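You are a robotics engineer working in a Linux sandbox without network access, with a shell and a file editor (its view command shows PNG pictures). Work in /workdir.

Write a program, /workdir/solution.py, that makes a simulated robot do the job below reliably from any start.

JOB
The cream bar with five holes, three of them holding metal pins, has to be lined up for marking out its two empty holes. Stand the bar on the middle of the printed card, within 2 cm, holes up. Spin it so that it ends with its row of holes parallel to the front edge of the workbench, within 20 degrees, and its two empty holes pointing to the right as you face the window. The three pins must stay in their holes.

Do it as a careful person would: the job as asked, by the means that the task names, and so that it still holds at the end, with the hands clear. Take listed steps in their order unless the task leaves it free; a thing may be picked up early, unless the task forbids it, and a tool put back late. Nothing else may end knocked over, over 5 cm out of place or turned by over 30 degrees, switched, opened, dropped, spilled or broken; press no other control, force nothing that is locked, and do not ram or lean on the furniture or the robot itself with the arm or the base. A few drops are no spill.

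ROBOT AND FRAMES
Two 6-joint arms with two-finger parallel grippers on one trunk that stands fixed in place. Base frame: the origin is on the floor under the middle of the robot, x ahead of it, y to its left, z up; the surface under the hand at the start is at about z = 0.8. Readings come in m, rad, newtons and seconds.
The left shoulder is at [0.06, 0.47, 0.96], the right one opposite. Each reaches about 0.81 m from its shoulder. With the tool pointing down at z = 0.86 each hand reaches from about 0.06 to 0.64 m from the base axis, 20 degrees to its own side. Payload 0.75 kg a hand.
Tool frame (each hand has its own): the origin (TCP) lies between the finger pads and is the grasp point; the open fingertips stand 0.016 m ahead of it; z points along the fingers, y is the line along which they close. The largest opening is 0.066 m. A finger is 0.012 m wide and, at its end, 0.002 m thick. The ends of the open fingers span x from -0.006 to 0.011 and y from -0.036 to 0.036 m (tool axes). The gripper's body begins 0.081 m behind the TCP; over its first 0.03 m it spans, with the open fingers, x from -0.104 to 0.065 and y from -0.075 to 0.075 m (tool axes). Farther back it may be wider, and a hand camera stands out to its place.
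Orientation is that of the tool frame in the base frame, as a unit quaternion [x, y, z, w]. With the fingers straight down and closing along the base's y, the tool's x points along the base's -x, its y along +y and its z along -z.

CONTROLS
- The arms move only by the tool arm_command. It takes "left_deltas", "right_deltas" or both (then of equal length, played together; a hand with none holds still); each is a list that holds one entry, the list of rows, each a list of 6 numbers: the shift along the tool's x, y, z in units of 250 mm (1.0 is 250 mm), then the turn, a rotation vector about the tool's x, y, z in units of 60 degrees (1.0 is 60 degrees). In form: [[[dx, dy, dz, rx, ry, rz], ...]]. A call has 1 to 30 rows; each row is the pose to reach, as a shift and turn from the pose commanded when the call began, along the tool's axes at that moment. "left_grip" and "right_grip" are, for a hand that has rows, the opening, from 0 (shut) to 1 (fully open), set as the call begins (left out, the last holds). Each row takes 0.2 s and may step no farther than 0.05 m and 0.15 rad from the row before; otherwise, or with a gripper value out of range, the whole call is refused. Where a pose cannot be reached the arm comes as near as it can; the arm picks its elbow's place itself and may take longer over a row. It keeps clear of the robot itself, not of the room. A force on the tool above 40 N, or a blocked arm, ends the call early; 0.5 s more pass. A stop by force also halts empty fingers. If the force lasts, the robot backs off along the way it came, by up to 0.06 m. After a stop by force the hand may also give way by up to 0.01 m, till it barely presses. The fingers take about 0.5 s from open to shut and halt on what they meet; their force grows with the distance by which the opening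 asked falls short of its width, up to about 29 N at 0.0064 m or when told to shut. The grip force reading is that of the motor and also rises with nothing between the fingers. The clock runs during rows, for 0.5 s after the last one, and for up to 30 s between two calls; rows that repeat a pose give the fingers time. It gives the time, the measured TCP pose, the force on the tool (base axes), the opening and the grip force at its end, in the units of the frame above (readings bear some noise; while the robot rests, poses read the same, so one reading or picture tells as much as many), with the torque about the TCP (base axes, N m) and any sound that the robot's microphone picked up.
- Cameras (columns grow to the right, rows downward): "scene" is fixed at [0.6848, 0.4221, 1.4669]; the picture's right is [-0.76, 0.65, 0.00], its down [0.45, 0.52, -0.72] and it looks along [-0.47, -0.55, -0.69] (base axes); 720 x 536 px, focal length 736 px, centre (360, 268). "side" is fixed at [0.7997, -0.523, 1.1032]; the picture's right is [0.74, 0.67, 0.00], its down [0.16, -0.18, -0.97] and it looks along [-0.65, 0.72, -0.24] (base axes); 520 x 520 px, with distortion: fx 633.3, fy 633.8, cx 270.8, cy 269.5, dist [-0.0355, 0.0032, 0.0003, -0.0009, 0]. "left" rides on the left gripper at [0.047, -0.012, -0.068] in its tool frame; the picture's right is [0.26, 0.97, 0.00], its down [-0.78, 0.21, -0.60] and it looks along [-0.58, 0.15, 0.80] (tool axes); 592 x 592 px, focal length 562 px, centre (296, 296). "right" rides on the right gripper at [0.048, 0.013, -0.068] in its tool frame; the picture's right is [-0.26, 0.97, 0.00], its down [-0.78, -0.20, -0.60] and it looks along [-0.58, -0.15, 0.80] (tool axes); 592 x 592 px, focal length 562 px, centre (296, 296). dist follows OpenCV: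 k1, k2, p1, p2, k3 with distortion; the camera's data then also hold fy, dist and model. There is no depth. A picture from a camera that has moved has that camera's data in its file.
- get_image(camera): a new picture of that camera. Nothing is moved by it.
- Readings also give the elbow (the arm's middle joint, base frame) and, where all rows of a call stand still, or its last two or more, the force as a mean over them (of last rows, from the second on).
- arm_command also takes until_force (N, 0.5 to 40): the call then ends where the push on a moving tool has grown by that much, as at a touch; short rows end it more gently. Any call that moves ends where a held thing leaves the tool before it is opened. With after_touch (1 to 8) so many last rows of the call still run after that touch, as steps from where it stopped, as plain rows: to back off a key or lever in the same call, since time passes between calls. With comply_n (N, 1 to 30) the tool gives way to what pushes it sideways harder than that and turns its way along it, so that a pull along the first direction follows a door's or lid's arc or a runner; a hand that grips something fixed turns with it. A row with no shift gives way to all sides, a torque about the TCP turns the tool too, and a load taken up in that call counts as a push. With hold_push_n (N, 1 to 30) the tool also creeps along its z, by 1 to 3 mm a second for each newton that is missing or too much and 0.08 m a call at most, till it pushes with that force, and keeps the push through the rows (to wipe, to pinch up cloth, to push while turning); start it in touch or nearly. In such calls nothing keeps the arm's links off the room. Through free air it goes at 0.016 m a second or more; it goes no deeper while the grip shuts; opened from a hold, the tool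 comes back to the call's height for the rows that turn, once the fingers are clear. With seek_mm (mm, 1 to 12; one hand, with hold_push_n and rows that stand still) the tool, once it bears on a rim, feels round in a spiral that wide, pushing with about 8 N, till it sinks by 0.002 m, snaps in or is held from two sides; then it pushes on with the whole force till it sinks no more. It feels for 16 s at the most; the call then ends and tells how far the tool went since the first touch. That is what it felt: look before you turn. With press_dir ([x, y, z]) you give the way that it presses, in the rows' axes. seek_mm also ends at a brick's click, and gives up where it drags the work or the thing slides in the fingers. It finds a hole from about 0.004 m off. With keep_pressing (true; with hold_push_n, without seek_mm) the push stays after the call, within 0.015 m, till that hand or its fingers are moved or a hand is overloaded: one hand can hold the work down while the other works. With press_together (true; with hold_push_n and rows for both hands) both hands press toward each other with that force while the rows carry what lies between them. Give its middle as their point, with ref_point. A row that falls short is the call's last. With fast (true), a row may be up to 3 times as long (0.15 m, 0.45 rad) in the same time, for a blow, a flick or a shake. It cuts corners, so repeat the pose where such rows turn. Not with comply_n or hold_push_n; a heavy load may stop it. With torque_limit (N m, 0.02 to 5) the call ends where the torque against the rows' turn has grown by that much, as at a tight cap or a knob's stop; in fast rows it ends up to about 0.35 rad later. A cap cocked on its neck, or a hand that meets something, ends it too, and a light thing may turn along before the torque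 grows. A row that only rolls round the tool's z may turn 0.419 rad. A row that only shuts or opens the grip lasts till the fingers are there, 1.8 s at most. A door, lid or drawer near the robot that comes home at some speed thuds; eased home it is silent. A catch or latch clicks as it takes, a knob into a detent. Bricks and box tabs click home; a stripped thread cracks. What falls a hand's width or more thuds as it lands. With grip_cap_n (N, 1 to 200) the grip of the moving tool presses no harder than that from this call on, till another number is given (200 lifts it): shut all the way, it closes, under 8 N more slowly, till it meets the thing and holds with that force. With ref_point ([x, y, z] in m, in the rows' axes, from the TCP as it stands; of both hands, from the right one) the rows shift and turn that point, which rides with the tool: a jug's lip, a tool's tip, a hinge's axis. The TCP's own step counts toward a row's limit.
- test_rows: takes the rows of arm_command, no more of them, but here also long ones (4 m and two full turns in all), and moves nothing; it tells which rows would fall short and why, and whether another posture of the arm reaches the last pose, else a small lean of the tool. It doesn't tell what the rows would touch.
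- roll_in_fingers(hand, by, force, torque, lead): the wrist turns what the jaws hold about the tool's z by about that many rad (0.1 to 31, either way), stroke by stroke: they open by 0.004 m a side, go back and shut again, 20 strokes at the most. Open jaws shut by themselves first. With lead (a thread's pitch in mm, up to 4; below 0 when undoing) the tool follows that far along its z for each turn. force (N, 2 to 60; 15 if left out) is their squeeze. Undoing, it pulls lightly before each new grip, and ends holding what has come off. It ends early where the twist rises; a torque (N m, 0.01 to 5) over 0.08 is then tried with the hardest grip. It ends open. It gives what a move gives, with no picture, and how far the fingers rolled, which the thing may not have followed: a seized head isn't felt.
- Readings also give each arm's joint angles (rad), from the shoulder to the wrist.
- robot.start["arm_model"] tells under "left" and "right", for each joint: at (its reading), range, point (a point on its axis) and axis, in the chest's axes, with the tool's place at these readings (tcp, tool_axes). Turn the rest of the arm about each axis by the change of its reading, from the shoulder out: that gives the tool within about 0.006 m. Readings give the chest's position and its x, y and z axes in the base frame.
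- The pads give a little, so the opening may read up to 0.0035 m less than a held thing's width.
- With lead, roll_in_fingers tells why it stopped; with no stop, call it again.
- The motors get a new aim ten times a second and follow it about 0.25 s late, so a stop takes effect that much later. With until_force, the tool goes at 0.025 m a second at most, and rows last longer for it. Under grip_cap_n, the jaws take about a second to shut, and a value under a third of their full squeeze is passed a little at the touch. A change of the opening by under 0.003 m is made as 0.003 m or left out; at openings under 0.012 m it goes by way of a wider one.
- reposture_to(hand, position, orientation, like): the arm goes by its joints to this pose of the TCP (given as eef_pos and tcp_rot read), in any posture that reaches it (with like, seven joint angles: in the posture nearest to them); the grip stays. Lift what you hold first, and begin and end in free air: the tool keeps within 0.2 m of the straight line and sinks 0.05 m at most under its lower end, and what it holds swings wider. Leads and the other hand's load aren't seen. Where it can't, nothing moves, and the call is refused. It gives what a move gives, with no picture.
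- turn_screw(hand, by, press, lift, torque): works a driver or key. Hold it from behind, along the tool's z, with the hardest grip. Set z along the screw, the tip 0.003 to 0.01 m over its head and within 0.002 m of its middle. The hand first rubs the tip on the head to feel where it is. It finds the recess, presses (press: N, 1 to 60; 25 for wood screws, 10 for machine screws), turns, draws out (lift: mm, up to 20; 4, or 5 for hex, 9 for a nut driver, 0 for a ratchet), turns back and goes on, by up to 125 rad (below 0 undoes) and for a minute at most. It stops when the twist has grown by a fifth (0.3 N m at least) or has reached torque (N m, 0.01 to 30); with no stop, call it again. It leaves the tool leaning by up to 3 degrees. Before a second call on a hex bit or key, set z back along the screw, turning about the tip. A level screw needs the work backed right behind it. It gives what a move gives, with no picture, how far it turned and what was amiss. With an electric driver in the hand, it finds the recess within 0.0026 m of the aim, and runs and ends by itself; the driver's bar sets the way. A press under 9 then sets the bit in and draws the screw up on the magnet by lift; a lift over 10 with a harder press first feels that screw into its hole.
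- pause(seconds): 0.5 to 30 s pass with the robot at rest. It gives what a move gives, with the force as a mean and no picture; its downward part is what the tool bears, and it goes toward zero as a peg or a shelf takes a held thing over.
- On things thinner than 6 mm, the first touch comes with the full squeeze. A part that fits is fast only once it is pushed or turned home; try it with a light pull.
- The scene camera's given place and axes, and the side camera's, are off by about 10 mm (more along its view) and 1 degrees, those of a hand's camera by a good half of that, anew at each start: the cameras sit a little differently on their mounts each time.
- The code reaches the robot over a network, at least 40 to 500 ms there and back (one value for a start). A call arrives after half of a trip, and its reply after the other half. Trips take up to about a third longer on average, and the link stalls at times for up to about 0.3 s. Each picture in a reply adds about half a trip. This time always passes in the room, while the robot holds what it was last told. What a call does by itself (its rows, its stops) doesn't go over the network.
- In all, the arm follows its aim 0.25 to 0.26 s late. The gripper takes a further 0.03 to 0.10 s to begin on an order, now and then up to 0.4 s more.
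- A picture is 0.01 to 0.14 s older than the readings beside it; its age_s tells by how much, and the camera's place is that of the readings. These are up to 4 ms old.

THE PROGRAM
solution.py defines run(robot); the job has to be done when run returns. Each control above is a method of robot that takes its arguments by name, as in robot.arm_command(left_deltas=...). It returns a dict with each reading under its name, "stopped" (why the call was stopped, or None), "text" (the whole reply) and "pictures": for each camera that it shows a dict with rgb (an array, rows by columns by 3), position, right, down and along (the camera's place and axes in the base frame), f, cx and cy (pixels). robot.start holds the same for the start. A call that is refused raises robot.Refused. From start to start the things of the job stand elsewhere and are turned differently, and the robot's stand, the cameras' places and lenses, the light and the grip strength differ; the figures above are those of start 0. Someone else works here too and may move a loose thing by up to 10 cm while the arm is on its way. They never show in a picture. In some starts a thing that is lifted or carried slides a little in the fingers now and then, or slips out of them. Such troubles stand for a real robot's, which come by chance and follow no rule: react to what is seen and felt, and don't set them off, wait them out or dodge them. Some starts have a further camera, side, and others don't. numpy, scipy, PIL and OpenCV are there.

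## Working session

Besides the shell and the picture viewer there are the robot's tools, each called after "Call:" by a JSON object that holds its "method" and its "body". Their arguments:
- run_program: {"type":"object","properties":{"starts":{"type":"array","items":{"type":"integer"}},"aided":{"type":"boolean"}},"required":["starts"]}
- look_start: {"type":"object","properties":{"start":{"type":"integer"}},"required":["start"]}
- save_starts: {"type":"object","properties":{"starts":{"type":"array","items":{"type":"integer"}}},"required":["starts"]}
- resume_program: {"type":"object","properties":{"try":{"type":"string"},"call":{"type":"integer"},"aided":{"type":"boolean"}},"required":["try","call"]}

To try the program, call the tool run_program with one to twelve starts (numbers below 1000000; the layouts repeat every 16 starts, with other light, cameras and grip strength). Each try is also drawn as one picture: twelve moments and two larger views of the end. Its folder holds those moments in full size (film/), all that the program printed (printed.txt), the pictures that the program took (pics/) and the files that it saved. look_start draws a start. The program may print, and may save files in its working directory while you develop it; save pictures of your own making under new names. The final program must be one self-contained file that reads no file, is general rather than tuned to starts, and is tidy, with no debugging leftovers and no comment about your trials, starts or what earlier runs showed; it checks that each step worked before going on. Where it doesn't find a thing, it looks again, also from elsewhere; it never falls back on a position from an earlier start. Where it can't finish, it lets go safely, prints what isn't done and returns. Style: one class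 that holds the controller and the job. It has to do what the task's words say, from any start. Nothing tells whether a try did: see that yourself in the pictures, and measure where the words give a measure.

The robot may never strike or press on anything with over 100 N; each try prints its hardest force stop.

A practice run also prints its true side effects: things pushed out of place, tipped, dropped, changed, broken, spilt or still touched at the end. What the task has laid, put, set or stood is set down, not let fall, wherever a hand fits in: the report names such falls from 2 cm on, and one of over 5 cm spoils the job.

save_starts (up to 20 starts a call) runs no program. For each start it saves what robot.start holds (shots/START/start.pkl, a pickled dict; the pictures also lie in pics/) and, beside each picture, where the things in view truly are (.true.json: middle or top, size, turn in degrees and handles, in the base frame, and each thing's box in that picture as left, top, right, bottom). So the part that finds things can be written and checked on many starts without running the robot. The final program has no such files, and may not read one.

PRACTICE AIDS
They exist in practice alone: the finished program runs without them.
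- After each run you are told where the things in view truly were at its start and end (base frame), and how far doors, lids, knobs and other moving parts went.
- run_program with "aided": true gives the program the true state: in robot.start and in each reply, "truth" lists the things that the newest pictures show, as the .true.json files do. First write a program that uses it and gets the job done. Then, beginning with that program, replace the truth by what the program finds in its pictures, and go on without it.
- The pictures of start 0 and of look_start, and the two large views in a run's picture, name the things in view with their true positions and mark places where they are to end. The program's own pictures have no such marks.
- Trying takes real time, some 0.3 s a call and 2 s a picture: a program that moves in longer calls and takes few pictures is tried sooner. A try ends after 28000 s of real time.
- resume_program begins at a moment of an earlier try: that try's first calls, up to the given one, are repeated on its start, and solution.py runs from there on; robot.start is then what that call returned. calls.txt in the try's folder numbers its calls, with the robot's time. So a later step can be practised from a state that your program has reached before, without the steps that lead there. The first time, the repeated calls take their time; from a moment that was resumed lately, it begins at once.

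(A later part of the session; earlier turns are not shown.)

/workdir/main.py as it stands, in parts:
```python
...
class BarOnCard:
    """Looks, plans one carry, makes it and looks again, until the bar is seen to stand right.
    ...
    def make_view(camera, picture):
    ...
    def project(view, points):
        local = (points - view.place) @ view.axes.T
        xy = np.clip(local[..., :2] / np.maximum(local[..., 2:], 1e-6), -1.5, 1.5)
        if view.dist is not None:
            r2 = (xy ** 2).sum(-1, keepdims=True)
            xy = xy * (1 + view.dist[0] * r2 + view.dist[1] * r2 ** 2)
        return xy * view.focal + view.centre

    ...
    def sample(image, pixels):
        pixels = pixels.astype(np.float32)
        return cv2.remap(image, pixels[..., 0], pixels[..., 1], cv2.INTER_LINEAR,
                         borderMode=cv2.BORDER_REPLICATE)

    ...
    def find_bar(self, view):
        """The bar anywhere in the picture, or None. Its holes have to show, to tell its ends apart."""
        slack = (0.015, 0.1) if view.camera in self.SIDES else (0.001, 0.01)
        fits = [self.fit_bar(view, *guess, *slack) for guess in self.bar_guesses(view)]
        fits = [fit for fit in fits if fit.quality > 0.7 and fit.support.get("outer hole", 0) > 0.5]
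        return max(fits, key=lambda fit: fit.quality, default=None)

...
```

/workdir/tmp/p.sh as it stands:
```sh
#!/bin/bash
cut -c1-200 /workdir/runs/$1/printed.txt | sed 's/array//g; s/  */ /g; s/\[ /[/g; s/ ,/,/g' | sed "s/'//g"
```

Call:
{"method": "run_program", "body": {"starts": [1,2,4,6,7,8,9,10], "aided": true}}

```text
start 1: the program ran to its end; ended at 97 s after 66 calls; force stops 0; side effects: none; picture: runs/013_start1/film.png
truly, at the start (base frame, m): pin rack middle [0.45, 0.1, 0.811], turned -30.0 degrees; test card middle [0.439, -0.053, 0.8], turned -46.0 degrees; dowel pin middle [0.402, 0.128, 0.831], turned -30.0 degrees; dowel pin middle [0.426, 0.114, 0.831], turned -30.0 degrees; dowel pin middle [0.45, 0.1, 0.831], turned -30.0 degrees
truly, at the end (base frame, m): pin rack middle [0.44, -0.051, 0.811], turned -88.0 degrees; test card middle [0.439, -0.053, 0.8], turned -46.0 degrees; silver housing bushing middle [0.57, -0.73, 0.829], slid to 0.0 (shut 0.0, open 0.012); bearing housing middle [0.57, -0.73, 0.812], turned -90.0 degrees
truly, parts that move: silver housing bushing slides from 0 (shut) to 12 (open) mm: 0 at the start, 0 to 0 on the way, 0 at the end; vise release button slides from 0 (shut) to 6 (open) mm: -0 at the start, -0 to -0 on the way, -0 at the end
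6.6] gap 43.7 Fz -3.4 bar [0.441, -0.049, 0.845] y-89.0 t2 card [0.439, -0.053] -46.0  
  look 17 right bar [0.441, -0.049, 0.845] y-89.0 t2 card [0.439, -0.053] -46.0
    follow (array([442.1, -55.1, 856. ]), array([  1.3,   1.3, -90. ]), 0.93, {'bla': 1.0, 'bra': 1.0, 'inn': 1.0, 'rim': 0.73})
       innovation [-0.  0. -0.] [ 0.2 -0.  -0.2]
  78.3 carry r d[-2.4 -2.7  0. ] -> [440.  -44.3 851.8] gap 43.7 Fz 0.7 bar [0.439, -0.052, 0.84] y-89.0 t1 card [0.439, -0.053] -46.0  
  look 18 right bar [0.439, -0.052, 0.84] y-89.0 t1 card [0.439, -0.053] -46.0
    follow (array([440.1, -57.3, 851.3]), array([  0.8,   0.9, -90. ]), 0.95, {'bla': 1.0, 'bra': 1.0, 'inn': 1.0, 'rim': 0.82})
       innovation [-0.   0.1 -0.1] [ 0.2 -0.  -0.1]
  80.5 set_down r d[ -0.  -0. -20.] -> [441.1 -43.8 841.1] gap 43.7 Fz 4.2 bar [0.44, -0.051, 0.83] y-89.0 t2 card [0.439, -0.053] -46.0  
  81.7 set_down r d[-1.1 -0.5 -7. ] -> [441.5 -43.7 834.3] gap 43.7 Fz 3.1 bar [0.441, -0.051, 0.823] y-89.0 t2 card [0.439, -0.053] -46.0  
  83.0 set_down r d[-1.5 -0.6 -7. ] -> [440.5 -44.7 827.5] gap 43.7 Fz 3.9 bar [0.44, -0.052, 0.816] y-89.0 t2 card [0.439, -0.053] -46.0  
  84.3 set_down r d[-0.5  0.4 -7. ] -> [440.4 -44.4 823.4] gap 43.7 Fz 9.3 bar [0.44, -0.052, 0.812] y-89.0 t2 card [0.439, -0.053] -46.0  
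  85.6 set_down r d[-0.  0. -7.] -> [441.  -43.5 822.3] gap 43.7 Fz 13.8 bar [0.44, -0.051, 0.812] y-88.0 t1 card [0.439, -0.053] -46.0  
  86.8 set_down r d[ 0.  0. 11.] -> [440.7 -43.9 822.1] gap 43.7 Fz 2.4 bar [0.44, -0.051, 0.811] y-88.0 t0 card [0.439, -0.053] -46.0  
  88.5 let_go r d[0 0 0] -> [440.4 -44.2 822.2] gap 65.9 Fz -1.0 bar [0.44, -0.051, 0.811] y-88.0 t0 card [0.439, -0.053] -46.0  
  90.7 let_go r d[ 0.   0.  87.8] -> [437.1 -47.6 882.2] gap 65.9 Fz -7.9 bar [0.44, -0.051, 0.811] y-88.0 t0 card [0.439, -0.053] -46.0  
  92.2 let_go r d[  0.    0.  107.8] -> [ 435.6  -47.3 1014.6] gap 65.9 Fz -4.9 bar [0.44, -0.051, 0.811] y-88.0 t0 card [0.439, -0.053] -46.0  
  96.0 park r d[-135.6 -402.7   15.4] -> [ 301.9 -445.6 1028.5] gap 65.9 Fz 2.3 bar [0.44, -0.051, 0.811] y-88.0 t0 card [0.439, -0.053] -46.0  
  look 19 scene bar [0.44, -0.051, 0.811] y-88.0 t0 card [0.439, -0.053] -46.0
    find (array([430.5, -42.2, 821.4]), array([ -0. ,   0.7, -89.1]), 0.96, {'bla': 0.96, 'bra': 0.96, 'inn': 1.0, 'out': 1.0, 'rim': 0.89})
    card OK [430.  -46.  799.4] yaw 312 score 2.17 q 0.86 vis 0.12 known True
Done: the bar stands 4 mm from the card's middle, 1 degrees off.

start 2: the program ran to its end; ended at 75 s after 69 calls; force stops 0; side effects: none; picture: runs/013_start2/film.png
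truly, at the start (base frame, m): pin rack middle [0.4, 0.05, 0.811], turned -30.0 degrees; test card middle [0.311, -0.215, 0.8], turned 19.0 degrees; dowel pin middle [0.352, 0.078, 0.831], turned -30.0 degrees; dowel pin middle [0.376, 0.064, 0.831], turned -30.0 degrees; dowel pin middle [0.4, 0.05, 0.831], turned -30.0 degrees
truly, at the end (base frame, m): pin rack middle [0.307, -0.212, 0.811], turned -90.0 degrees; test card middle [0.311, -0.215, 0.8], turned 19.0 degrees; dowel pin middle [0.307, -0.212, 0.831], turned -90.0 degrees; dowel pin middle [0.307, -0.184, 0.831], turned -90.0 degrees; dowel pin middle [0.307, -0.156, 0.831], turned -90.0 degrees; test block middle [0.545, 0.69, 0.834], turned -102.0 degrees; medium bolt middle [0.652, -0.577, 0.807], turned -8.0 degrees; parts bin middle [0.664, -0.59, 0.838], turned -90.0 degrees; short bolt middle [0.671, -0.58, 0.814], turned -139.0 degrees
truly, parts that move: vise release button slides from 0 (shut) to 6 (open) mm: -0 at the start, -0 to -0 on the way, -0 at the end
 innovation [0.  0.1 0.2] [ 0.9  1.2 -0.2]
  61.3 carry r d[ -0.2 -34.1  -2. ] -> [ 305.7 -170.1  838.8] gap 43.8 Fz -8.1 bar [0.305, -0.177, 0.827] y-91.0 t2 card [0.311, -0.215] 19.0  
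  look 19 right bar [0.305, -0.178, 0.827] y-91.0 t2 card [0.311, -0.215] 19.0
    follow (array([ 305.4, -181.3,  836.8]), array([  0.7,   0.8, -92.3]), 0.9, {'bla': 1.0, 'bra': 0.75, 'inn': 1.0, 'rim': 0.85})
       innovation [ 0.   0.1 -0.2] [ 0.9  0.7 -0.4]
  62.5 carry r d[  0.9 -34.9  -0.5] -> [ 306.2 -205.3  839.7] gap 43.8 Fz -8.2 bar [0.306, -0.213, 0.828] y-91.0 t2 card [0.311, -0.215] 19.0  
  look 20 right bar [0.306, -0.213, 0.828] y-91.0 t2 card [0.311, -0.215] 19.0
    follow (array([ 305.9, -216.5,  837.9]), array([  0.8,   1.6, -91.8]), 0.95, {'bla': 1.0, 'bra': 0.92, 'inn': 1.0, 'rim': 0.89})
       innovation [-0.   0.1  0.3] [ 0.9  1.3 -0.1]
  63.8 set_down r d[ -0.   -0.  -16.6] -> [ 310.1 -202.   836.8] gap 43.8 Fz 3.9 bar [0.31, -0.209, 0.825] y-91.0 t4 card [0.311, -0.215] 19.0  
  64.8 set_down r d[-3.9 -3.3 -7. ] -> [ 307.2 -205.1  829.8] gap 43.6 Fz 5.6 bar [0.307, -0.212, 0.815] y-90.0 t3 card [0.311, -0.215] 19.0  
  65.7 set_down r d[-1.  -0.2 -7. ] -> [ 307.6 -204.5  825.2] gap 43.6 Fz 14.2 bar [0.307, -0.211, 0.811] y-91.0 t0 card [0.311, -0.215] 19.0  
  66.7 set_down r d[-0. -0. -7.] -> [ 307.9 -204.6  824.6] gap 43.6 Fz 27.9 bar [0.307, -0.211, 0.811] y-90.0 t0 card [0.311, -0.215] 19.0  
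  67.6 set_down r d[ 0.  0. 11.] -> [ 307.5 -204.8  824.7] gap 43.6 Fz 1.6 bar [0.307, -0.211, 0.811] y-90.0 t0 card [0.311, -0.215] 19.0  
  68.6 let_go r d[0 0 0] -> [ 307.  -205.6  824.9] gap 66.0 Fz 1.4 bar [0.307, -0.212, 0.811] y-90.0 t0 card [0.311, -0.215] 19.0  
  70.4 let_go r d[ 0.   0.  85.1] -> [ 303.3 -209.   894.4] gap 66.0 Fz -10.3 bar [0.307, -0.212, 0.811] y-90.0 t0 card [0.311, -0.215] 19.0  
  71.5 let_go r d[ 0.   0.  95.6] -> [ 303.2 -208.3  989.9] gap 66.0 Fz -8.8 bar [0.307, -0.212, 0.811] y-90.0 t0 card [0.311, -0.215] 19.0  
  74.7 park r d[  -3.2 -241.7   40.1] -> [ 300.2 -449.6 1036.1] gap 66.0 Fz 1.9 bar [0.307, -0.212, 0.811] y-90.0 t0 card [0.311, -0.215] 19.0  
  look 21 scene bar [0.307, -0.212, 0.811] y-90.0 t0 card [0.311, -0.215] 19.0
    find (array([ 315.7, -194.3,  821.5]), array([  0. ,  -0.1, -91.5]), 0.91, {'bla': 0.88, 'bra': 1.0, 'inn': 1.0, 'out': 1.0, 'rim': 0.67})
    card OK [ 318.  -198.   799.5] yaw 18 score 2.21 q 0.84 vis 0.14 known True
Done: the bar stands 4 mm from the card's middle, 0 degrees off.

start 4: the program ran to its end; ended at 41 s after 40 calls; force stops 0; side effects: none; picture: runs/013_start4/film.png
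truly, at the start (base frame, m): pin rack middle [0.45, 0.15, 0.811], turned -30.0 degrees; test card middle [0.348, -0.019, 0.8], turned -133.0 degrees; dowel pin middle [0.402, 0.178, 0.831], turned -30.0 degrees; dowel pin middle [0.426, 0.164, 0.831], turned -30.0 degrees; dowel pin middle [0.45, 0.15, 0.831], turned -30.0 degrees
truly, at the end (base frame, m): pin rack middle [0.35, -0.024, 0.811], turned -91.0 degrees; test card middle [0.348, -0.019, 0.8], turned -133.0 degrees; bearing housing middle [0.57, -0.68, 0.812], turned -90.0 degrees; medium bolt middle [0.693, -0.451, 0.807], turned -76.0 degrees
truly, parts that move: vise release button slides from 0 (shut) to 6 (open) mm: -0 at the start, -0 to -0 on the way, -0 at the end
y-67.0 t1 card [0.348, -0.019] -133.0
    follow (array([385.2,  43.9, 834.5]), array([ -0.8,  -1.3, -65.9]), 0.93, {'bla': 1.0, 'bra': 1.0, 'out': 1.0, 'rim': 0.73})
       innovation [-0.  0. -0.] [-0.2 -0.7  0.1]
  27.8 carry l d[-18.3 -35.5   0.8] -> [364.1  13.6 834.1] gap 43.6 Fz -2.1 bar [0.367, 0.015, 0.827] y-79.0 t1 card [0.348, -0.019] -133.0  
  look 10 left bar [0.367, 0.015, 0.827] y-79.0 t1 card [0.348, -0.019] -133.0
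    follow (array([365.2,   9. , 834.8]), array([ -0.5,  -1.1, -78.1]), 0.96, {'bla': 1.0, 'bra': 1.0, 'out': 1.0, 'rim': 0.85})
       innovation [ 0.2  0.1 -0.2] [-0.1 -0.7  0.1]
  29.2 carry l d[-17.3 -36.3   0.5] -> [346.6 -23.3 834.4] gap 43.6 Fz -3.5 bar [0.349, -0.022, 0.825] y-91.0 t1 card [0.348, -0.019] -133.0  
  look 11 left bar [0.349, -0.022, 0.825] y-91.0 t1 card [0.348, -0.019] -133.0
    follow (array([346.7, -27.9, 833.1]), array([ -0.3,  -1.2, -90.6]), 0.95, {'bla': 1.0, 'bra': 1.0, 'out': 1.0, 'rim': 0.81})
       innovation [-0.1  0.1 -2.1] [-0.  -0.7  0. ]
  30.4 set_down l d[ -0.   -0.  -12.8] -> [347.4 -25.3 825.1] gap 43.2 Fz 3.4 bar [0.35, -0.024, 0.816] y-91.0 t1 card [0.348, -0.019] -133.0  
  31.3 set_down l d[-0.  0. -7.] -> [347.4 -24.8 821.1] gap 43.2 Fz 4.6 bar [0.35, -0.023, 0.812] y-91.0 t1 card [0.348, -0.019] -133.0  
  32.4 set_down l d[-0.  0. -7.] -> [348.3 -26.2 820.8] gap 43.6 Fz 15.3 bar [0.35, -0.025, 0.812] y-91.0 t1 card [0.348, -0.019] -133.0  
  33.4 set_down l d[ 0.  0. 11.] -> [347.5 -25.3 821. ] gap 43.2 Fz -0.8 bar [0.35, -0.024, 0.812] y-91.0 t0 card [0.348, -0.019] -133.0  
  34.2 let_go l d[0 0 0] -> [347.4 -25.1 820.9] gap 66.0 Fz 3.2 bar [0.35, -0.024, 0.811] y-91.0 t0 card [0.348, -0.019] -133.0  
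  36.0 let_go l d[ 0.   0.  89.1] -> [344.8 -22.  884.3] gap 66.0 Fz -8.6 bar [0.35, -0.024, 0.811] y-91.0 t0 card [0.348, -0.019] -133.0  
  37.2 let_go l d[  0.    0.  105.7] -> [343.9 -21.1 996. ] gap 66.0 Fz -3.5 bar [0.35, -0.024, 0.811] y-91.0 t0 card [0.348, -0.019] -133.0  
  40.8 park l d[-43.9 471.1  34. ] -> [ 308.5  446.3 1026.8] gap 66.0 Fz 2.1 bar [0.35, -0.024, 0.811] y-91.0 t0 card [0.348, -0.019] -133.0  
  look 12 scene bar [0.35, -0.024, 0.811] y-91.0 t0 card [0.348, -0.019] -133.0
    find (array([341.1,  -9.9, 822.1]), array([ -0. ,   0.1, -91.9]), 0.98, {'bla': 1.0, 'bra': 1.0, 'inn': 1.0, 'out': 1.0, 'rim': 0.9})
    card OK [340.   -6.  800.1] yaw 228 score 13.41 q 0.90 vis 0.34 known True
Done: the bar stands 4 mm from the card's middle, 1 degrees off.

start 6: the program ran to its end; ended at 43 s after 39 calls; force stops 0; side effects: none; picture: runs/013_start6/film.png
truly, at the start (base frame, m): pin rack middle [0.45, 0.15, 0.811], turned -30.0 degrees; test card middle [0.382, -0.044, 0.8], turned -90.0 degrees; dowel pin middle [0.402, 0.178, 0.831], turned -30.0 degrees; dowel pin middle [0.426, 0.164, 0.831], turned -30.0 degrees; dowel pin middle [0.45, 0.15, 0.831], turned -30.0 degrees
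truly, at the end (base frame, m): pin rack middle [0.386, -0.046, 0.811], turned -91.0 degrees; test card middle [0.382, -0.044, 0.8], turned -90.0 degrees; silver housing bushing middle [0.57, -0.68, 0.829], slid to 0.0 (shut 0.0, open 0.012); bearing housing middle [0.57, -0.68, 0.812], turned -90.0 degrees; medium bolt middle [0.693, -0.451, 0.807], turned -76.0 degrees
truly, parts that move: silver housing bushing slides from 0 (shut) to 12 (open) mm: 0 at the start, 0 to 0 on the way, 0 at the end
 bar [0.406, 0.022, 0.824] y-70.0 t2 card [0.382, -0.044] -90.0  
  look 10 left bar [0.406, 0.022, 0.824] y-71.0 t2 card [0.382, -0.044] -90.0
    follow (array([405.5,  23.1, 835.9]), array([ -0.1,  -2. , -69.4]), 0.96, {'bla': 1.0, 'bra': 1.0, 'inn': 1.0, 'out': 1.0, 'rim': 0.79})
       innovation [-0.  -0.3 -0. ] [ 0.1 -2.1 -0.3]
  29.5 carry l d[ -8.6 -33.    1. ] -> [394.8  -4.  840.8] gap 43.6 Fz -3.0 bar [0.396, -0.011, 0.825] y-80.0 t2 card [0.382, -0.044] -90.0  
  look 11 left bar [0.396, -0.011, 0.825] y-80.0 t2 card [0.382, -0.044] -90.0
    follow (array([395.6,  -9.7, 837.2]), array([  0. ,  -2.1, -79.3]), 0.97, {'bla': 1.0, 'bra': 1.0, 'inn': 1.0, 'out': 1.0, 'rim': 0.88})
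       innovation [-0.1 -0.3  0. ] [ 0.1 -2.1 -0.4]
  30.9 carry l d[ -8.4 -33.3  -0.3] -> [386.1 -37.2 839.6] gap 43.6 Fz -3.7 bar [0.386, -0.044, 0.823] y-90.0 t2 card [0.382, -0.044] -90.0  
  look 12 left bar [0.386, -0.044, 0.823] y-90.0 t2 card [0.382, -0.044] -90.0
    follow (array([385.9, -43. , 836. ]), array([ -0.1,  -1.9, -89.3]), 0.97, {'bla': 1.0, 'bra': 1.0, 'inn': 1.0, 'out': 1.0, 'rim': 0.88})
       innovation [ 0.  -0.3 -0. ] [ 0.1 -2.1 -0.4]
  32.4 set_down l d[ -0.   -0.  -14.1] -> [386.2 -38.9 829.5] gap 43.6 Fz 3.7 bar [0.386, -0.045, 0.814] y-91.0 t2 card [0.382, -0.044] -90.0  
  33.5 set_down l d[-0.  0. -7.] -> [387.1 -40.7 827.8] gap 43.6 Fz 5.9 bar [0.387, -0.047, 0.812] y-91.0 t1 card [0.382, -0.044] -90.0  
  34.5 set_down l d[ 0.  0. 11.] -> [386.5 -40.  827.9] gap 43.6 Fz -3.5 bar [0.386, -0.046, 0.812] y-91.0 t1 card [0.382, -0.044] -90.0  
  36.0 let_go l d[0 0 0] -> [386.7 -39.9 827.2] gap 65.5 Fz 1.6 bar [0.386, -0.046, 0.811] y-91.0 t0 card [0.382, -0.044] -90.0  
  37.9 let_go l d[ 0.   0.  82.8] -> [385.3 -37.4 893.2] gap 65.5 Fz -8.2 bar [0.386, -0.046, 0.811] y-91.0 t0 card [0.382, -0.044] -90.0  
  39.0 let_go l d[ 0.   0.  96.8] -> [385.1 -38.2 956.6] gap 65.5 Fz 0.2 bar [0.386, -0.046, 0.811] y-91.0 t0 card [0.382, -0.044] -90.0  
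  42.7 park l d[-85.1 488.2  73.4] -> [ 300.1  448.7 1025.5] gap 65.5 Fz 3.6 bar [0.386, -0.046, 0.811] y-91.0 t0 card [0.382, -0.044] -90.0  
  look 13 scene bar [0.386, -0.046, 0.811] y-91.0 t0 card [0.382, -0.044] -90.0
    find (array([373.9, -37.1, 821.9]), array([  0. ,   0. , -89.5]), 0.96, {'bla': 1.0, 'bra': 1.0, 'inn': 1.0, 'out': 1.0, 'rim': 0.78})
    card OK [370.  -36.  799.9] yaw 270 score 1.97 q 0.88 vis 0.11 known True
Done: the bar stands 4 mm from the card's middle, 1 degrees off.

start 7: the program ran to its end; ended at 79 s after 69 calls; force stops 0; side effects: none; picture: runs/013_start7/film.png
truly, at the start (base frame, m): pin rack middle [0.45, 0.15, 0.811], turned -30.0 degrees; test card middle [0.405, -0.083, 0.8], turned 16.0 degrees; dowel pin middle [0.402, 0.178, 0.831], turned -30.0 degrees; dowel pin middle [0.426, 0.164, 0.831], turned -30.0 degrees; dowel pin middle [0.45, 0.15, 0.831], turned -30.0 degrees
truly, at the end (base frame, m): pin rack middle [0.404, -0.083, 0.811], turned -89.0 degrees; test card middle [0.405, -0.083, 0.8], turned 16.0 degrees; bearing housing middle [0.57, -0.68, 0.812], turned -90.0 degrees; dowel pin middle [0.404, -0.083, 0.831], turned -89.0 degrees; medium bolt middle [0.693, -0.451, 0.807], turned -76.0 degrees
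 0.823] y-90.0 t1 card [0.405, -0.083] 16.0
    follow (array([368.6, -36.8, 834.4]), array([ -0.4,   0.3, -90.9]), 0.96, {'bla': 1.0, 'bra': 1.0, 'inn': 1.0, 'rim': 0.84})
       innovation [0.  0.3 0. ] [-0.2  0.2 -0.2]
  65.2 carry r d[ 18.5 -27.6   3.8] -> [384.7 -51.8 837. ] gap 43.7 Fz -6.5 bar [0.381, -0.056, 0.829] y-90.0 t1 card [0.405, -0.083] 16.0  
  look 19 right bar [0.381, -0.056, 0.828] y-90.0 t1 card [0.405, -0.083] 16.0
    follow (array([384.9, -63.6, 840. ]), array([ -0.5,   0.5, -90.8]), 0.95, {'bla': 1.0, 'bra': 1.0, 'inn': 1.0, 'rim': 0.8})
       innovation [-0.   0.3 -0. ] [-0.2  0.2 -0.2]
  66.6 carry r d[ 22.9 -26.   -1.8] -> [407.  -77.  833.7] gap 43.7 Fz -7.1 bar [0.404, -0.081, 0.825] y-89.0 t1 card [0.405, -0.083] 16.0  
  look 20 right bar [0.405, -0.081, 0.826] y-89.0 t1 card [0.405, -0.083] 16.0
    follow (array([407.3, -88.8, 836.7]), array([ -0.2,   0.3, -90.2]), 0.96, {'bla': 1.0, 'bra': 1.0, 'inn': 1.0, 'rim': 0.86})
       innovation [-0.   0.3 -0. ] [-0.2  0.1 -0.1]
  67.9 set_down r d[ -0.   -0.  -13.4] -> [409.4 -76.3 830.9] gap 43.7 Fz -2.6 bar [0.407, -0.081, 0.823] y-89.0 t2 card [0.405, -0.083] 16.0  
  68.9 set_down r d[-2.4 -0.7 -7. ] -> [407.7 -78.1 824.4] gap 43.7 Fz -3.3 bar [0.405, -0.083, 0.816] y-89.0 t2 card [0.405, -0.083] 16.0  
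  70.0 set_down r d[-0.7  1.1 -7. ] -> [408.8 -77.  823.2] gap 43.7 Fz -1.2 bar [0.406, -0.081, 0.815] y-89.0 t2 card [0.405, -0.083] 16.0  
  71.0 set_down r d[ 0.  0. 11.] -> [406.6 -79.5 822.8] gap 43.7 Fz -8.0 bar [0.404, -0.084, 0.814] y-89.0 t1 card [0.405, -0.083] 16.0  
  72.5 let_go r d[0 0 0] -> [406.7 -79.2 822.8] gap 65.8 Fz 1.7 bar [0.404, -0.083, 0.811] y-89.0 t0 card [0.405, -0.083] 16.0  
  74.3 let_go r d[ 0.   0.  87.2] -> [404.7 -78.  907.6] gap 65.8 Fz -8.7 bar [0.404, -0.083, 0.811] y-89.0 t0 card [0.405, -0.083] 16.0  
  75.5 let_go r d[ 0.   0.  82.4] -> [406.5 -79.6 988.7] gap 65.8 Fz -9.1 bar [0.404, -0.083, 0.811] y-89.0 t0 card [0.405, -0.083] 16.0  
  78.8 park r d[-106.5 -370.4   41.3] -> [ 301.5 -450.1 1036.7] gap 65.8 Fz 4.5 bar [0.404, -0.083, 0.811] y-89.0 t0 card [0.405, -0.083] 16.0  
  look 21 scene bar [0.404, -0.083, 0.811] y-89.0 t0 card [0.405, -0.083] 16.0
    find (array([381.2, -90.3, 821.7]), array([  0. ,   0.6, -89.5]), 0.94, {'bla': 1.0, 'bra': 0.79, 'inn': 1.0, 'out': 1.0, 'rim': 0.91})
    card OK [380.  -90.  799.7] yaw 18 score 0.82 q 0.81 vis 0.08 known True
Done: the bar stands 1 mm from the card's middle, 0 degrees off.

start 8: the program ran to its end; ended at 42 s after 38 calls; force stops 0; side effects: none; picture: runs/013_start8/film.png
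truly, at the start (base frame, m): pin rack middle [0.45, 0.1, 0.811], turned -30.0 degrees; test card middle [0.352, -0.1, 0.8], turned 89.0 degrees; dowel pin middle [0.402, 0.128, 0.831], turned -30.0 degrees; dowel pin middle [0.426, 0.114, 0.831], turned -30.0 degrees; dowel pin middle [0.45, 0.1, 0.831], turned -30.0 degrees; parts bin middle [0.782, -0.061, 0.838], turned -92.0 degrees
truly, at the end (base frame, m): pin rack middle [0.353, -0.106, 0.811], turned -92.0 degrees; test card middle [0.352, -0.1, 0.8], turned 89.0 degrees; dowel pin middle [0.354, -0.106, 0.831], turned -92.0 degrees; dowel pin middle [0.355, -0.078, 0.831], turned -92.0 degrees; silver housing bushing middle [0.57, -0.73, 0.829], slid to 0.0 (shut 0.0, open 0.012); bearing housing middle [0.57, -0.73, 0.812], turned -90.0 degrees
truly, parts that move: silver housing bushing slides from 0 (shut) to 12 (open) mm: 0 at the start, 0 to 0 on the way, 0 at the end; vise release button slides from 0 (shut) to 6 (open) mm: -0 at the start, -0 to -0 on the way, -0 at the end
.1] 89.0  
  look 9 left bar [0.385, -0.033, 0.825] y-71.0 t3 card [0.352, -0.1] 89.0
    follow (array([380.7, -38.5, 836.2]), array([ -0.2,  -0. , -70.1]), 0.89, {'bla': 1.0, 'bra': 1.0, 'rim': 0.67})
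       innovation [-0.4 -0.1  0.1] [ 0.   0.1 -0.3]
  28.2 carry l d[-15.5 -35.    1.1] -> [363.3 -68.5 838.3] gap 43.6 Fz -1.7 bar [0.369, -0.067, 0.827] y-81.0 t3 card [0.352, -0.1] 89.0  
  look 10 left bar [0.369, -0.068, 0.826] y-81.0 t3 card [0.352, -0.1] 89.0
    follow (array([364.1, -73.3, 837.3]), array([ -0. ,  -0.5, -80.3]), 0.89, {'bla': 1.0, 'bra': 1.0, 'rim': 0.68})
       innovation [ 0.2 -0.1 -0. ] [ 0.2  0.  -0.2]
  29.8 carry l d[-14.1 -34.8   0.1] -> [ 349.7 -104.9  836.6] gap 43.6 Fz -3.0 bar [0.354, -0.104, 0.825] y-92.0 t3 card [0.352, -0.1] 89.0  
  look 11 left bar [0.354, -0.104, 0.825] y-92.0 t3 card [0.352, -0.1] 89.0
    follow (array([ 349.7, -109.7,  835.5]), array([ -0.2,  -0.2, -90.4]), 0.89, {'bla': 1.0, 'bra': 1.0, 'rim': 0.67})
       innovation [-0.1 -0.  -0.1] [ 0.1  0.2 -0.1]
  31.2 set_down l d[ -0.   -0.  -13.1] -> [ 349.8 -106.4  826.7] gap 43.6 Fz 0.3 bar [0.354, -0.105, 0.815] y-91.0 t3 card [0.352, -0.1] 89.0  
  32.3 set_down l d[-0.  0. -7.] -> [ 349.8 -107.3  822.8] gap 43.6 Fz 6.9 bar [0.354, -0.106, 0.811] y-92.0 t0 card [0.352, -0.1] 89.0  
  33.3 set_down l d[-0.  0. -7.] -> [ 350.1 -108.9  822.9] gap 43.9 Fz 8.7 bar [0.355, -0.108, 0.811] y-92.0 t0 card [0.352, -0.1] 89.0  
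  34.5 set_down l d[ 0.  0. 11.] -> [ 349.  -106.9  823.7] gap 43.6 Fz -2.3 bar [0.353, -0.106, 0.812] y-92.0 t1 card [0.352, -0.1] 89.0  
  35.5 let_go l d[0 0 0] -> [ 349.9 -108.1  827.2] gap 65.7 Fz 3.8 bar [0.353, -0.106, 0.811] y-92.0 t0 card [0.352, -0.1] 89.0  
  37.2 let_go l d[ 0.   0.  82.8] -> [ 348.2 -106.4  888.9] gap 65.7 Fz -1.0 bar [0.353, -0.106, 0.811] y-92.0 t0 card [0.352, -0.1] 89.0  
  38.0 let_go l d[  0.    0.  101.1] -> [ 348.  -106.1  889.8] gap 65.7 Fz 1.7 bar [0.353, -0.106, 0.811] y-92.0 t0 card [0.352, -0.1] 89.0  
  42.0 park l d[-48.  556.1 140.2] -> [ 301.3  450.  1024.7] gap 65.7 Fz -8.0 bar [0.353, -0.106, 0.811] y-92.0 t0 card [0.352, -0.1] 89.0  
  look 12 scene bar [0.353, -0.106, 0.811] y-92.0 t0 card [0.352, -0.1] 89.0
    find (array([347.5, -99.5, 821.7]), array([  0. ,  -0.1, -91.9]), 0.99, {'bla': 1.0, 'bra': 1.0, 'inn': 1.0, 'out': 1.0, 'rim': 0.94})
    card OK [346.  -92.  799.7] yaw 90 score 25.13 q 0.94 vis 0.32 known True
Done: the bar stands 8 mm from the card's middle, 2 degrees off.

start 9: the program ran to its end; ended at 82 s after 75 calls; force stops 0; side effects: none; picture: runs/013_start9/film.png
truly, at the start (base frame, m): pin rack middle [0.5, 0.1, 0.811], turned -30.0 degrees; test card middle [0.364, -0.162, 0.8], turned -165.0 degrees; dowel pin middle [0.452, 0.128, 0.831], turned -30.0 degrees; dowel pin middle [0.476, 0.114, 0.831], turned -30.0 degrees; dowel pin middle [0.5, 0.1, 0.831], turned -30.0 degrees
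truly, at the end (base frame, m): pin rack middle [0.361, -0.157, 0.811], turned -92.0 degrees; test card middle [0.364, -0.162, 0.8], turned -165.0 degrees; dowel pin middle [0.361, -0.157, 0.831], turned -91.0 degrees; dowel pin middle [0.363, -0.129, 0.831], turned -92.0 degrees; dowel pin middle [0.363, -0.101, 0.831], turned -92.0 degrees
t1 card [0.364, -0.162] -165.0  
  look 22 right bar [0.368, -0.125, 0.827] y-90.0 t1 card [0.364, -0.162] -165.0
    follow (array([ 364.3, -118.9,  837.3]), array([  0.3,   1.1, -91.1]), 0.94, {'bla': 1.0, 'bra': 1.0, 'inn': 1.0, 'rim': 0.77})
       innovation [-0.  -0.1 -0. ] [0.3 0.8 0.2]
  68.0 carry r d[ -8.5 -36.6  -0.7] -> [ 356.3 -143.2  839.9] gap 43.5 Fz -7.6 bar [0.359, -0.159, 0.828] y-90.0 t2 card [0.364, -0.162] -165.0  
  look 23 right bar [0.359, -0.16, 0.828] y-90.0 t2 card [0.364, -0.162] -165.0
    follow (array([ 355.9, -154.6,  837.9]), array([  0.3,   1.3, -91.1]), 0.94, {'bla': 1.0, 'bra': 1.0, 'inn': 1.0, 'rim': 0.77})
       innovation [ 0.1 -0.1  0.1] [0.3 0.7 0.2]
  69.5 set_down r d[ -0.   -0.  -16.4] -> [ 358.4 -144.3  835.4] gap 43.5 Fz 0.0 bar [0.362, -0.161, 0.823] y-91.0 t3 card [0.364, -0.162] -165.0  
  70.5 set_down r d[-2.1  1.1 -7. ] -> [ 359.4 -143.3  834. ] gap 43.5 Fz 2.7 bar [0.363, -0.16, 0.821] y-91.0 t4 card [0.364, -0.162] -165.0  
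  71.6 set_down r d[-0.  0. -7.] -> [ 357.3 -143.2  827.9] gap 43.5 Fz 2.9 bar [0.361, -0.16, 0.815] y-91.0 t3 card [0.364, -0.162] -165.0  
  72.6 set_down r d[-1.  0. -7.] -> [ 358.9 -141.7  824.5] gap 43.5 Fz 8.6 bar [0.363, -0.158, 0.812] y-91.0 t2 card [0.364, -0.162] -165.0  
  73.6 set_down r d[-0. -0. -7.] -> [ 360.3 -139.7  824.2] gap 43.5 Fz 21.2 bar [0.364, -0.156, 0.812] y-91.0 t2 card [0.364, -0.162] -165.0  
  74.7 set_down r d[ 0.  0. 11.] -> [ 359.5 -140.4  824.4] gap 43.5 Fz 1.4 bar [0.363, -0.157, 0.812] y-91.0 t2 card [0.364, -0.162] -165.0  
  75.7 let_go r d[0 0 0] -> [ 358.7 -141.3  824.3] gap 66.0 Fz 3.1 bar [0.361, -0.157, 0.811] y-92.0 t0 card [0.364, -0.162] -165.0  
  77.5 let_go r d[ 0.   0.  85.7] -> [ 354.1 -145.6  890.7] gap 66.0 Fz -9.8 bar [0.361, -0.157, 0.811] y-92.0 t0 card [0.364, -0.162] -165.0  
  78.8 let_go r d[ 0.   0.  99.3] -> [ 353.5 -145.7  991. ] gap 66.0 Fz -8.1 bar [0.361, -0.157, 0.811] y-92.0 t0 card [0.364, -0.162] -165.0  
  82.2 park r d[ -53.5 -304.3   39. ] -> [ 303.8 -448.3 1034.4] gap 66.0 Fz 4.0 bar [0.361, -0.157, 0.811] y-92.0 t0 card [0.364, -0.162] -165.0  
  look 24 scene bar [0.361, -0.157, 0.811] y-92.0 t0 card [0.364, -0.162] -165.0
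    find (array([ 366. , -132.8,  821.8]), array([ -0. ,  -0. , -93.1]), 0.98, {'bla': 1.0, 'bra': 1.0, 'inn': 1.0, 'out': 1.0, 'rim': 0.92})
    card OK [ 368.  -138.   799.8] yaw 192 score 3.40 q 0.85 vis 0.38 known True
Done: the bar stands 6 mm from the card's middle, 2 degrees off.

start 10: the program ran to its end; ended at 77 s after 70 calls; force stops 0; side effects: none; picture: runs/013_start10/film.png
truly, at the start (base frame, m): pin rack middle [0.5, 0.15, 0.811], turned -30.0 degrees; test card middle [0.411, -0.124, 0.8], turned -63.0 degrees; dowel pin middle [0.452, 0.178, 0.831], turned -30.0 degrees; dowel pin middle [0.476, 0.164, 0.831], turned -30.0 degrees; dowel pin middle [0.5, 0.15, 0.831], turned -30.0 degrees
truly, at the end (base frame, m): pin rack middle [0.414, -0.124, 0.811], turned -90.0 degrees; test card middle [0.411, -0.124, 0.8], turned -63.0 degrees; dowel pin middle [0.414, -0.124, 0.831], turned -90.0 degrees; dowel pin middle [0.414, -0.096, 0.831], turned -90.0 degrees; silver housing bushing middle [0.62, -0.68, 0.829], slid to 0.0 (shut 0.0, open 0.012)
truly, parts that move: silver housing bushing slides from 0 (shut) to 12 (open) mm: 0 at the start, 0 to 0 on the way, 0 at the end
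03, -0.089, 0.827] y-90.0 t0 card [0.411, -0.124] -63.0  
  look 19 right bar [0.403, -0.089, 0.827] y-90.0 t0 card [0.411, -0.124] -63.0
    follow (array([406.1, -97.2, 839.8]), array([ -0.2,   0. , -90.6]), 0.96, {'bla': 1.0, 'bra': 1.0, 'rim': 0.89})
       innovation [-0.   0.2 -0. ] [-0.2 -0.  -0.2]
  63.6 carry r d[  9.9 -36.3  -0.2] -> [ 415.9 -120.   840.9] gap 43.7 Fz -6.9 bar [0.413, -0.126, 0.827] y-89.0 t0 card [0.411, -0.124] -63.0  
  look 20 right bar [0.413, -0.126, 0.827] y-89.0 t0 card [0.411, -0.124] -63.0
    follow (array([ 416.1, -133.6,  840.2]), array([ -0.1,   0.4, -90.2]), 0.96, {'bla': 1.0, 'bra': 1.0, 'rim': 0.89})
       innovation [-0.   0.2 -0. ] [-0.2 -0.  -0.3]
  65.0 set_down r d[ -0.   -0.  -15.7] -> [ 419.1 -117.7  839.2] gap 43.7 Fz 0.2 bar [0.416, -0.123, 0.826] y-89.0 t1 card [0.411, -0.124] -63.0  
  66.1 set_down r d[-3.2 -2.3 -7. ] -> [ 416.5 -120.1  832.6] gap 43.7 Fz -0.5 bar [0.414, -0.125, 0.819] y-89.0 t1 card [0.411, -0.124] -63.0  
  67.1 set_down r d[-0.6  0.1 -7. ] -> [ 416.8 -119.6  830.3] gap 43.7 Fz 1.0 bar [0.414, -0.125, 0.817] y-89.0 t2 card [0.411, -0.124] -63.0  
  68.1 set_down r d[-0.9 -0.4 -7. ] -> [ 417.1 -119.5  827.1] gap 43.7 Fz 5.4 bar [0.414, -0.124, 0.814] y-89.0 t2 card [0.411, -0.124] -63.0  
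  69.1 set_down r d[-0. -0. -7.] -> [ 417.9 -118.7  825.3] gap 43.7 Fz 12.9 bar [0.415, -0.124, 0.812] y-89.0 t2 card [0.411, -0.124] -63.0  
  70.1 set_down r d[ 0.  0. 11.] -> [ 416.6 -119.4  825.3] gap 43.7 Fz -2.2 bar [0.414, -0.124, 0.812] y-90.0 t1 card [0.411, -0.124] -63.0  
  71.1 let_go r d[0 0 0] -> [ 415.9 -120.1  825.3] gap 65.8 Fz -0.4 bar [0.414, -0.124, 0.811] y-90.0 t0 card [0.411, -0.124] -63.0  
  72.9 let_go r d[ 0.   0.  84.7] -> [ 413.  -122.2  893.7] gap 65.8 Fz -9.0 bar [0.414, -0.124, 0.811] y-90.0 t0 card [0.411, -0.124] -63.0  
  74.1 let_go r d[ 0.   0.  96.3] -> [ 412.1 -122.7  989.8] gap 65.8 Fz -9.6 bar [0.414, -0.124, 0.811] y-90.0 t0 card [0.411, -0.124] -63.0  
  77.3 park r d[-112.1 -327.3   40.2] -> [ 300.9 -447.3 1036.1] gap 65.8 Fz 4.2 bar [0.414, -0.124, 0.811] y-90.0 t0 card [0.411, -0.124] -63.0  
  look 21 scene bar [0.414, -0.124, 0.811] y-90.0 t0 card [0.411, -0.124] -63.0
    find (array([ 407.4, -137.1,  822. ]), array([ -0. ,  -0. , -89.4]), 0.93, {'bla': 1.0, 'bra': 0.79, 'inn': 1.0, 'out': 1.0, 'rim': 0.88})
    card OK [ 404. -136.  800.] yaw 297 score 1.63 q 0.86 vis 0.08 known True
Done: the bar stands 4 mm from the card's middle, 1 degrees off.
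```

View /workdir/runs/013_start7/film.png

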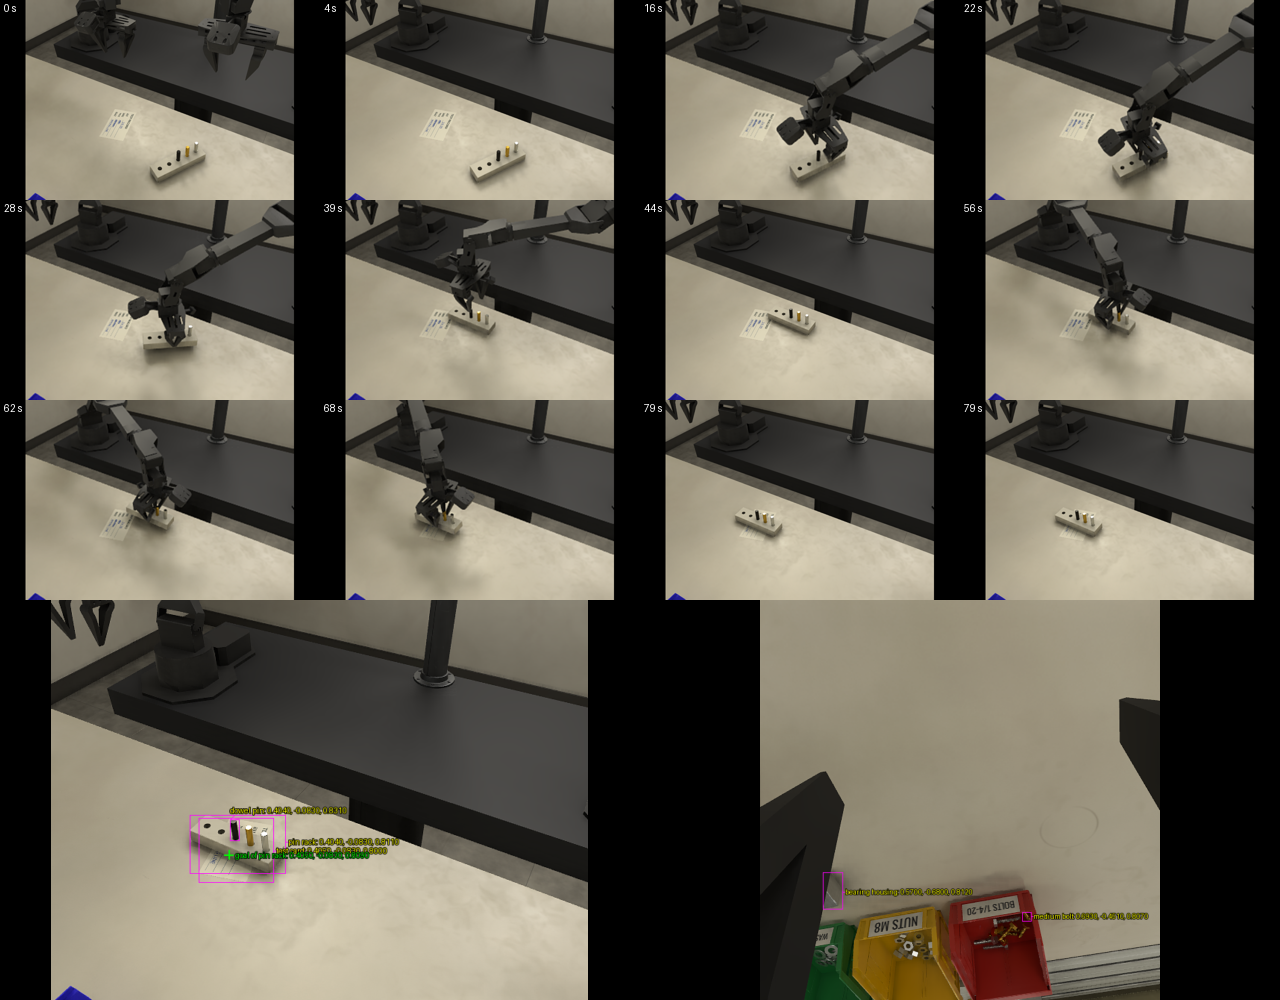

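```bash
cd /workdir; for s in 1 2 4 6 7 8 9 10; do echo == $s; tmp/p.sh 013_start$s | grep -E "PLAN|Trying|Done|Not done|mount"; tmp/p.sh 013_start$s | grep follow | sed 's/.*), \([01]\.[0-9]*\), {.*/\1/' | sort | head -3 | tr '\n' ' '; echo; done
```

```text
== 1
PLAN left 0 0 [360. 0. 822.] -90
 mount [45.7 -8.4 -67.1]
PLAN right 3.1 8 [430. -44. 822.] -90
 mount [49.5 17.5 -78.2]
Done: the bar stands 4 mm from the cards middle, 1 degrees off.
0.91 0.93 0.95 
== 2
PLAN left 0 0 [320. -20. 822.] -92
 mount [43.2 -7.6 -65.4]
PLAN right 3.1 0 [318. -198. 822.] -92
 mount [48. 6.7 -66.6]
Done: the bar stands 4 mm from the cards middle, 0 degrees off.
0.87 0.9 0.9 
== 4
PLAN left 0 0 [340. -6. 822.] -90
 mount None
 mount [44.8 -8.5 -66.6]
Done: the bar stands 4 mm from the cards middle, 1 degrees off.
0.93 0.94 0.95 
== 6
PLAN left 0 8 [370. -34. 822.] -89
 mount [47.1 -12.5 -70.7]
Done: the bar stands 4 mm from the cards middle, 1 degrees off.
0.92 0.93 0.95 
== 7
PLAN left 0 0 [320. 0. 822.] -90
 mount None
 mount [44.8 -8.1 -61.7]
PLAN right 3.1 0 [380. -90. 822.] -90
 mount [46.1 9.2 -58.5]
Done: the bar stands 1 mm from the cards middle, 0 degrees off.
0.93 0.95 0.95 
== 8
PLAN left 0 14 [346. -94. 822.] -90
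 mount [50.1 -7.6 -65.4]
Done: the bar stands 8 mm from the cards middle, 2 degrees off.
0.88 0.88 0.88 
== 9
PLAN left 0 14 [400. -20. 822.] -92
 mount [42.1 -14.2 -72.6]
PLAN right 3.1 8 [368. -138. 822.] -92
 mount [44.2 12.8 -66.1]
Done: the bar stands 6 mm from the cards middle, 2 degrees off.
0.91 0.92 0.92 
== 10
PLAN left 0 8 [380. -20. 822.] -90
 mount [42.4 -14.9 -65.7]
PLAN right 3.1 8 [404. -136. 822.] -90
 mount [40.2 8.6 -64.4]
Done: the bar stands 4 mm from the cards middle, 1 degrees off.
0.91 0.92 0.92 
```

```bash
cd /workdir; cat > tmp/tp.py <<'E'
import json,pickle,numpy as np,cv2,sys,glob
sys.path.insert(0,'.')
from main import *
np.set_printoptions(precision=2,suppress=True,linewidth=150)
def meas(V,view,bar):
    across=np.cross(V.UP,bar.place-view.place);across/=np.linalg.norm(across)
    grid=np.linspace(0.012,0.033,8)[:,None,None]*V.UP+np.linspace(-0.007,0.007,11)[:,None]*across
    out=[]
    for p in (0,-1,-2,1,2):
        px=V.project(view,bar.place+bar.turn.apply([p*V.PITCH,0,0])+grid)
        out.append(np.median(np.ptp(V.sample(cv2.GaussianBlur(view.light,(0,0),0.7),px),axis=1)))
    return out
R={}
for f in sorted(glob.glob('runs/01*/log.pkl')):
    V=BarOnCard(SimpleNamespace(start=None))
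    for l in pickle.load(open(f,'rb')):
        if 'card' in l and l.get('bar'):
            v=V.make_view(l['camera'],l['pic']);v.place,v.axes=l['place'],l['axes']
            R.setdefault('run'+l['camera'],[]).append(meas(V,v,l['bar']))
for s in range(76):
    d=pickle.load(open(f'shots/{s}/start.pkl','rb'))
    for cam in ('scene','side'):
        if cam in d['pictures']:
            v=V.make_view(cam,d['pictures'][cam]);b=V.find_bar(v)
            R.setdefault(cam,[]).append(meas(V,v,b))
for k,r in R.items(): print(k,len(r));print(np.percentile(r,[0,5,50,95],axis=0))
E
OMP_NUM_THREADS=1 python tmp/tp.py
```

```text
Traceback (most recent call last):
  File "/workdir/tmp/tp.py", line 25, in <module>
    R.setdefault(cam,[]).append(meas(V,v,b))
                                ~~~~^^^^^^^
  File "/workdir/tmp/tp.py", line 6, in meas
    across=np.cross(V.UP,bar.place-view.place);across/=np.linalg.norm(across)
                         ^^^^^^^^^
AttributeError: 'NoneType' object has no attribute 'place'
```

```bash
cd /workdir; sed -i 's/            R.setdefault(cam,\[\]).append(meas(V,v,b))/            if b: R.setdefault(cam,[]).append(meas(V,v,b))\n            else: print("none",s,cam)/' tmp/tp.py; OMP_NUM_THREADS=1 python tmp/tp.py
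```

```text
none 8 side
runscene 50
[[1.48 0.36 0.3  0.01 0.  ]
 [1.55 0.38 0.32 0.01 0.  ]
 [1.67 0.51 0.36 0.05 0.01]
 [1.92 0.56 0.46 0.17 0.07]]
runside 1
[[1.83 0.74 0.6  0.06 0.06]
 [1.83 0.74 0.6  0.06 0.06]
 [1.83 0.74 0.6  0.06 0.06]
 [1.83 0.74 0.6  0.06 0.06]]
runright 2
[[1.62 0.37 0.08 0.06 0.03]
 [1.62 0.4  0.1  0.06 0.03]
 [1.69 0.67 0.19 0.06 0.03]
 [1.75 0.95 0.29 0.06 0.04]]
runleft 1
[[1.74 0.37 0.23 0.04 0.12]
 [1.74 0.37 0.23 0.04 0.12]
 [1.74 0.37 0.23 0.04 0.12]
 [1.74 0.37 0.23 0.04 0.12]]
scene 76
[[1.51 0.3  0.26 0.01 0.01]
 [1.61 0.4  0.34 0.02 0.01]
 [1.73 0.52 0.42 0.07 0.02]
 [1.98 0.67 0.55 0.25 0.12]]
side 75
[[1.73 0.44 0.35 0.   0.  ]
 [1.81 0.52 0.44 0.01 0.01]
 [1.96 0.65 0.62 0.02 0.02]
 [2.15 0.89 0.72 0.45 0.06]]
```

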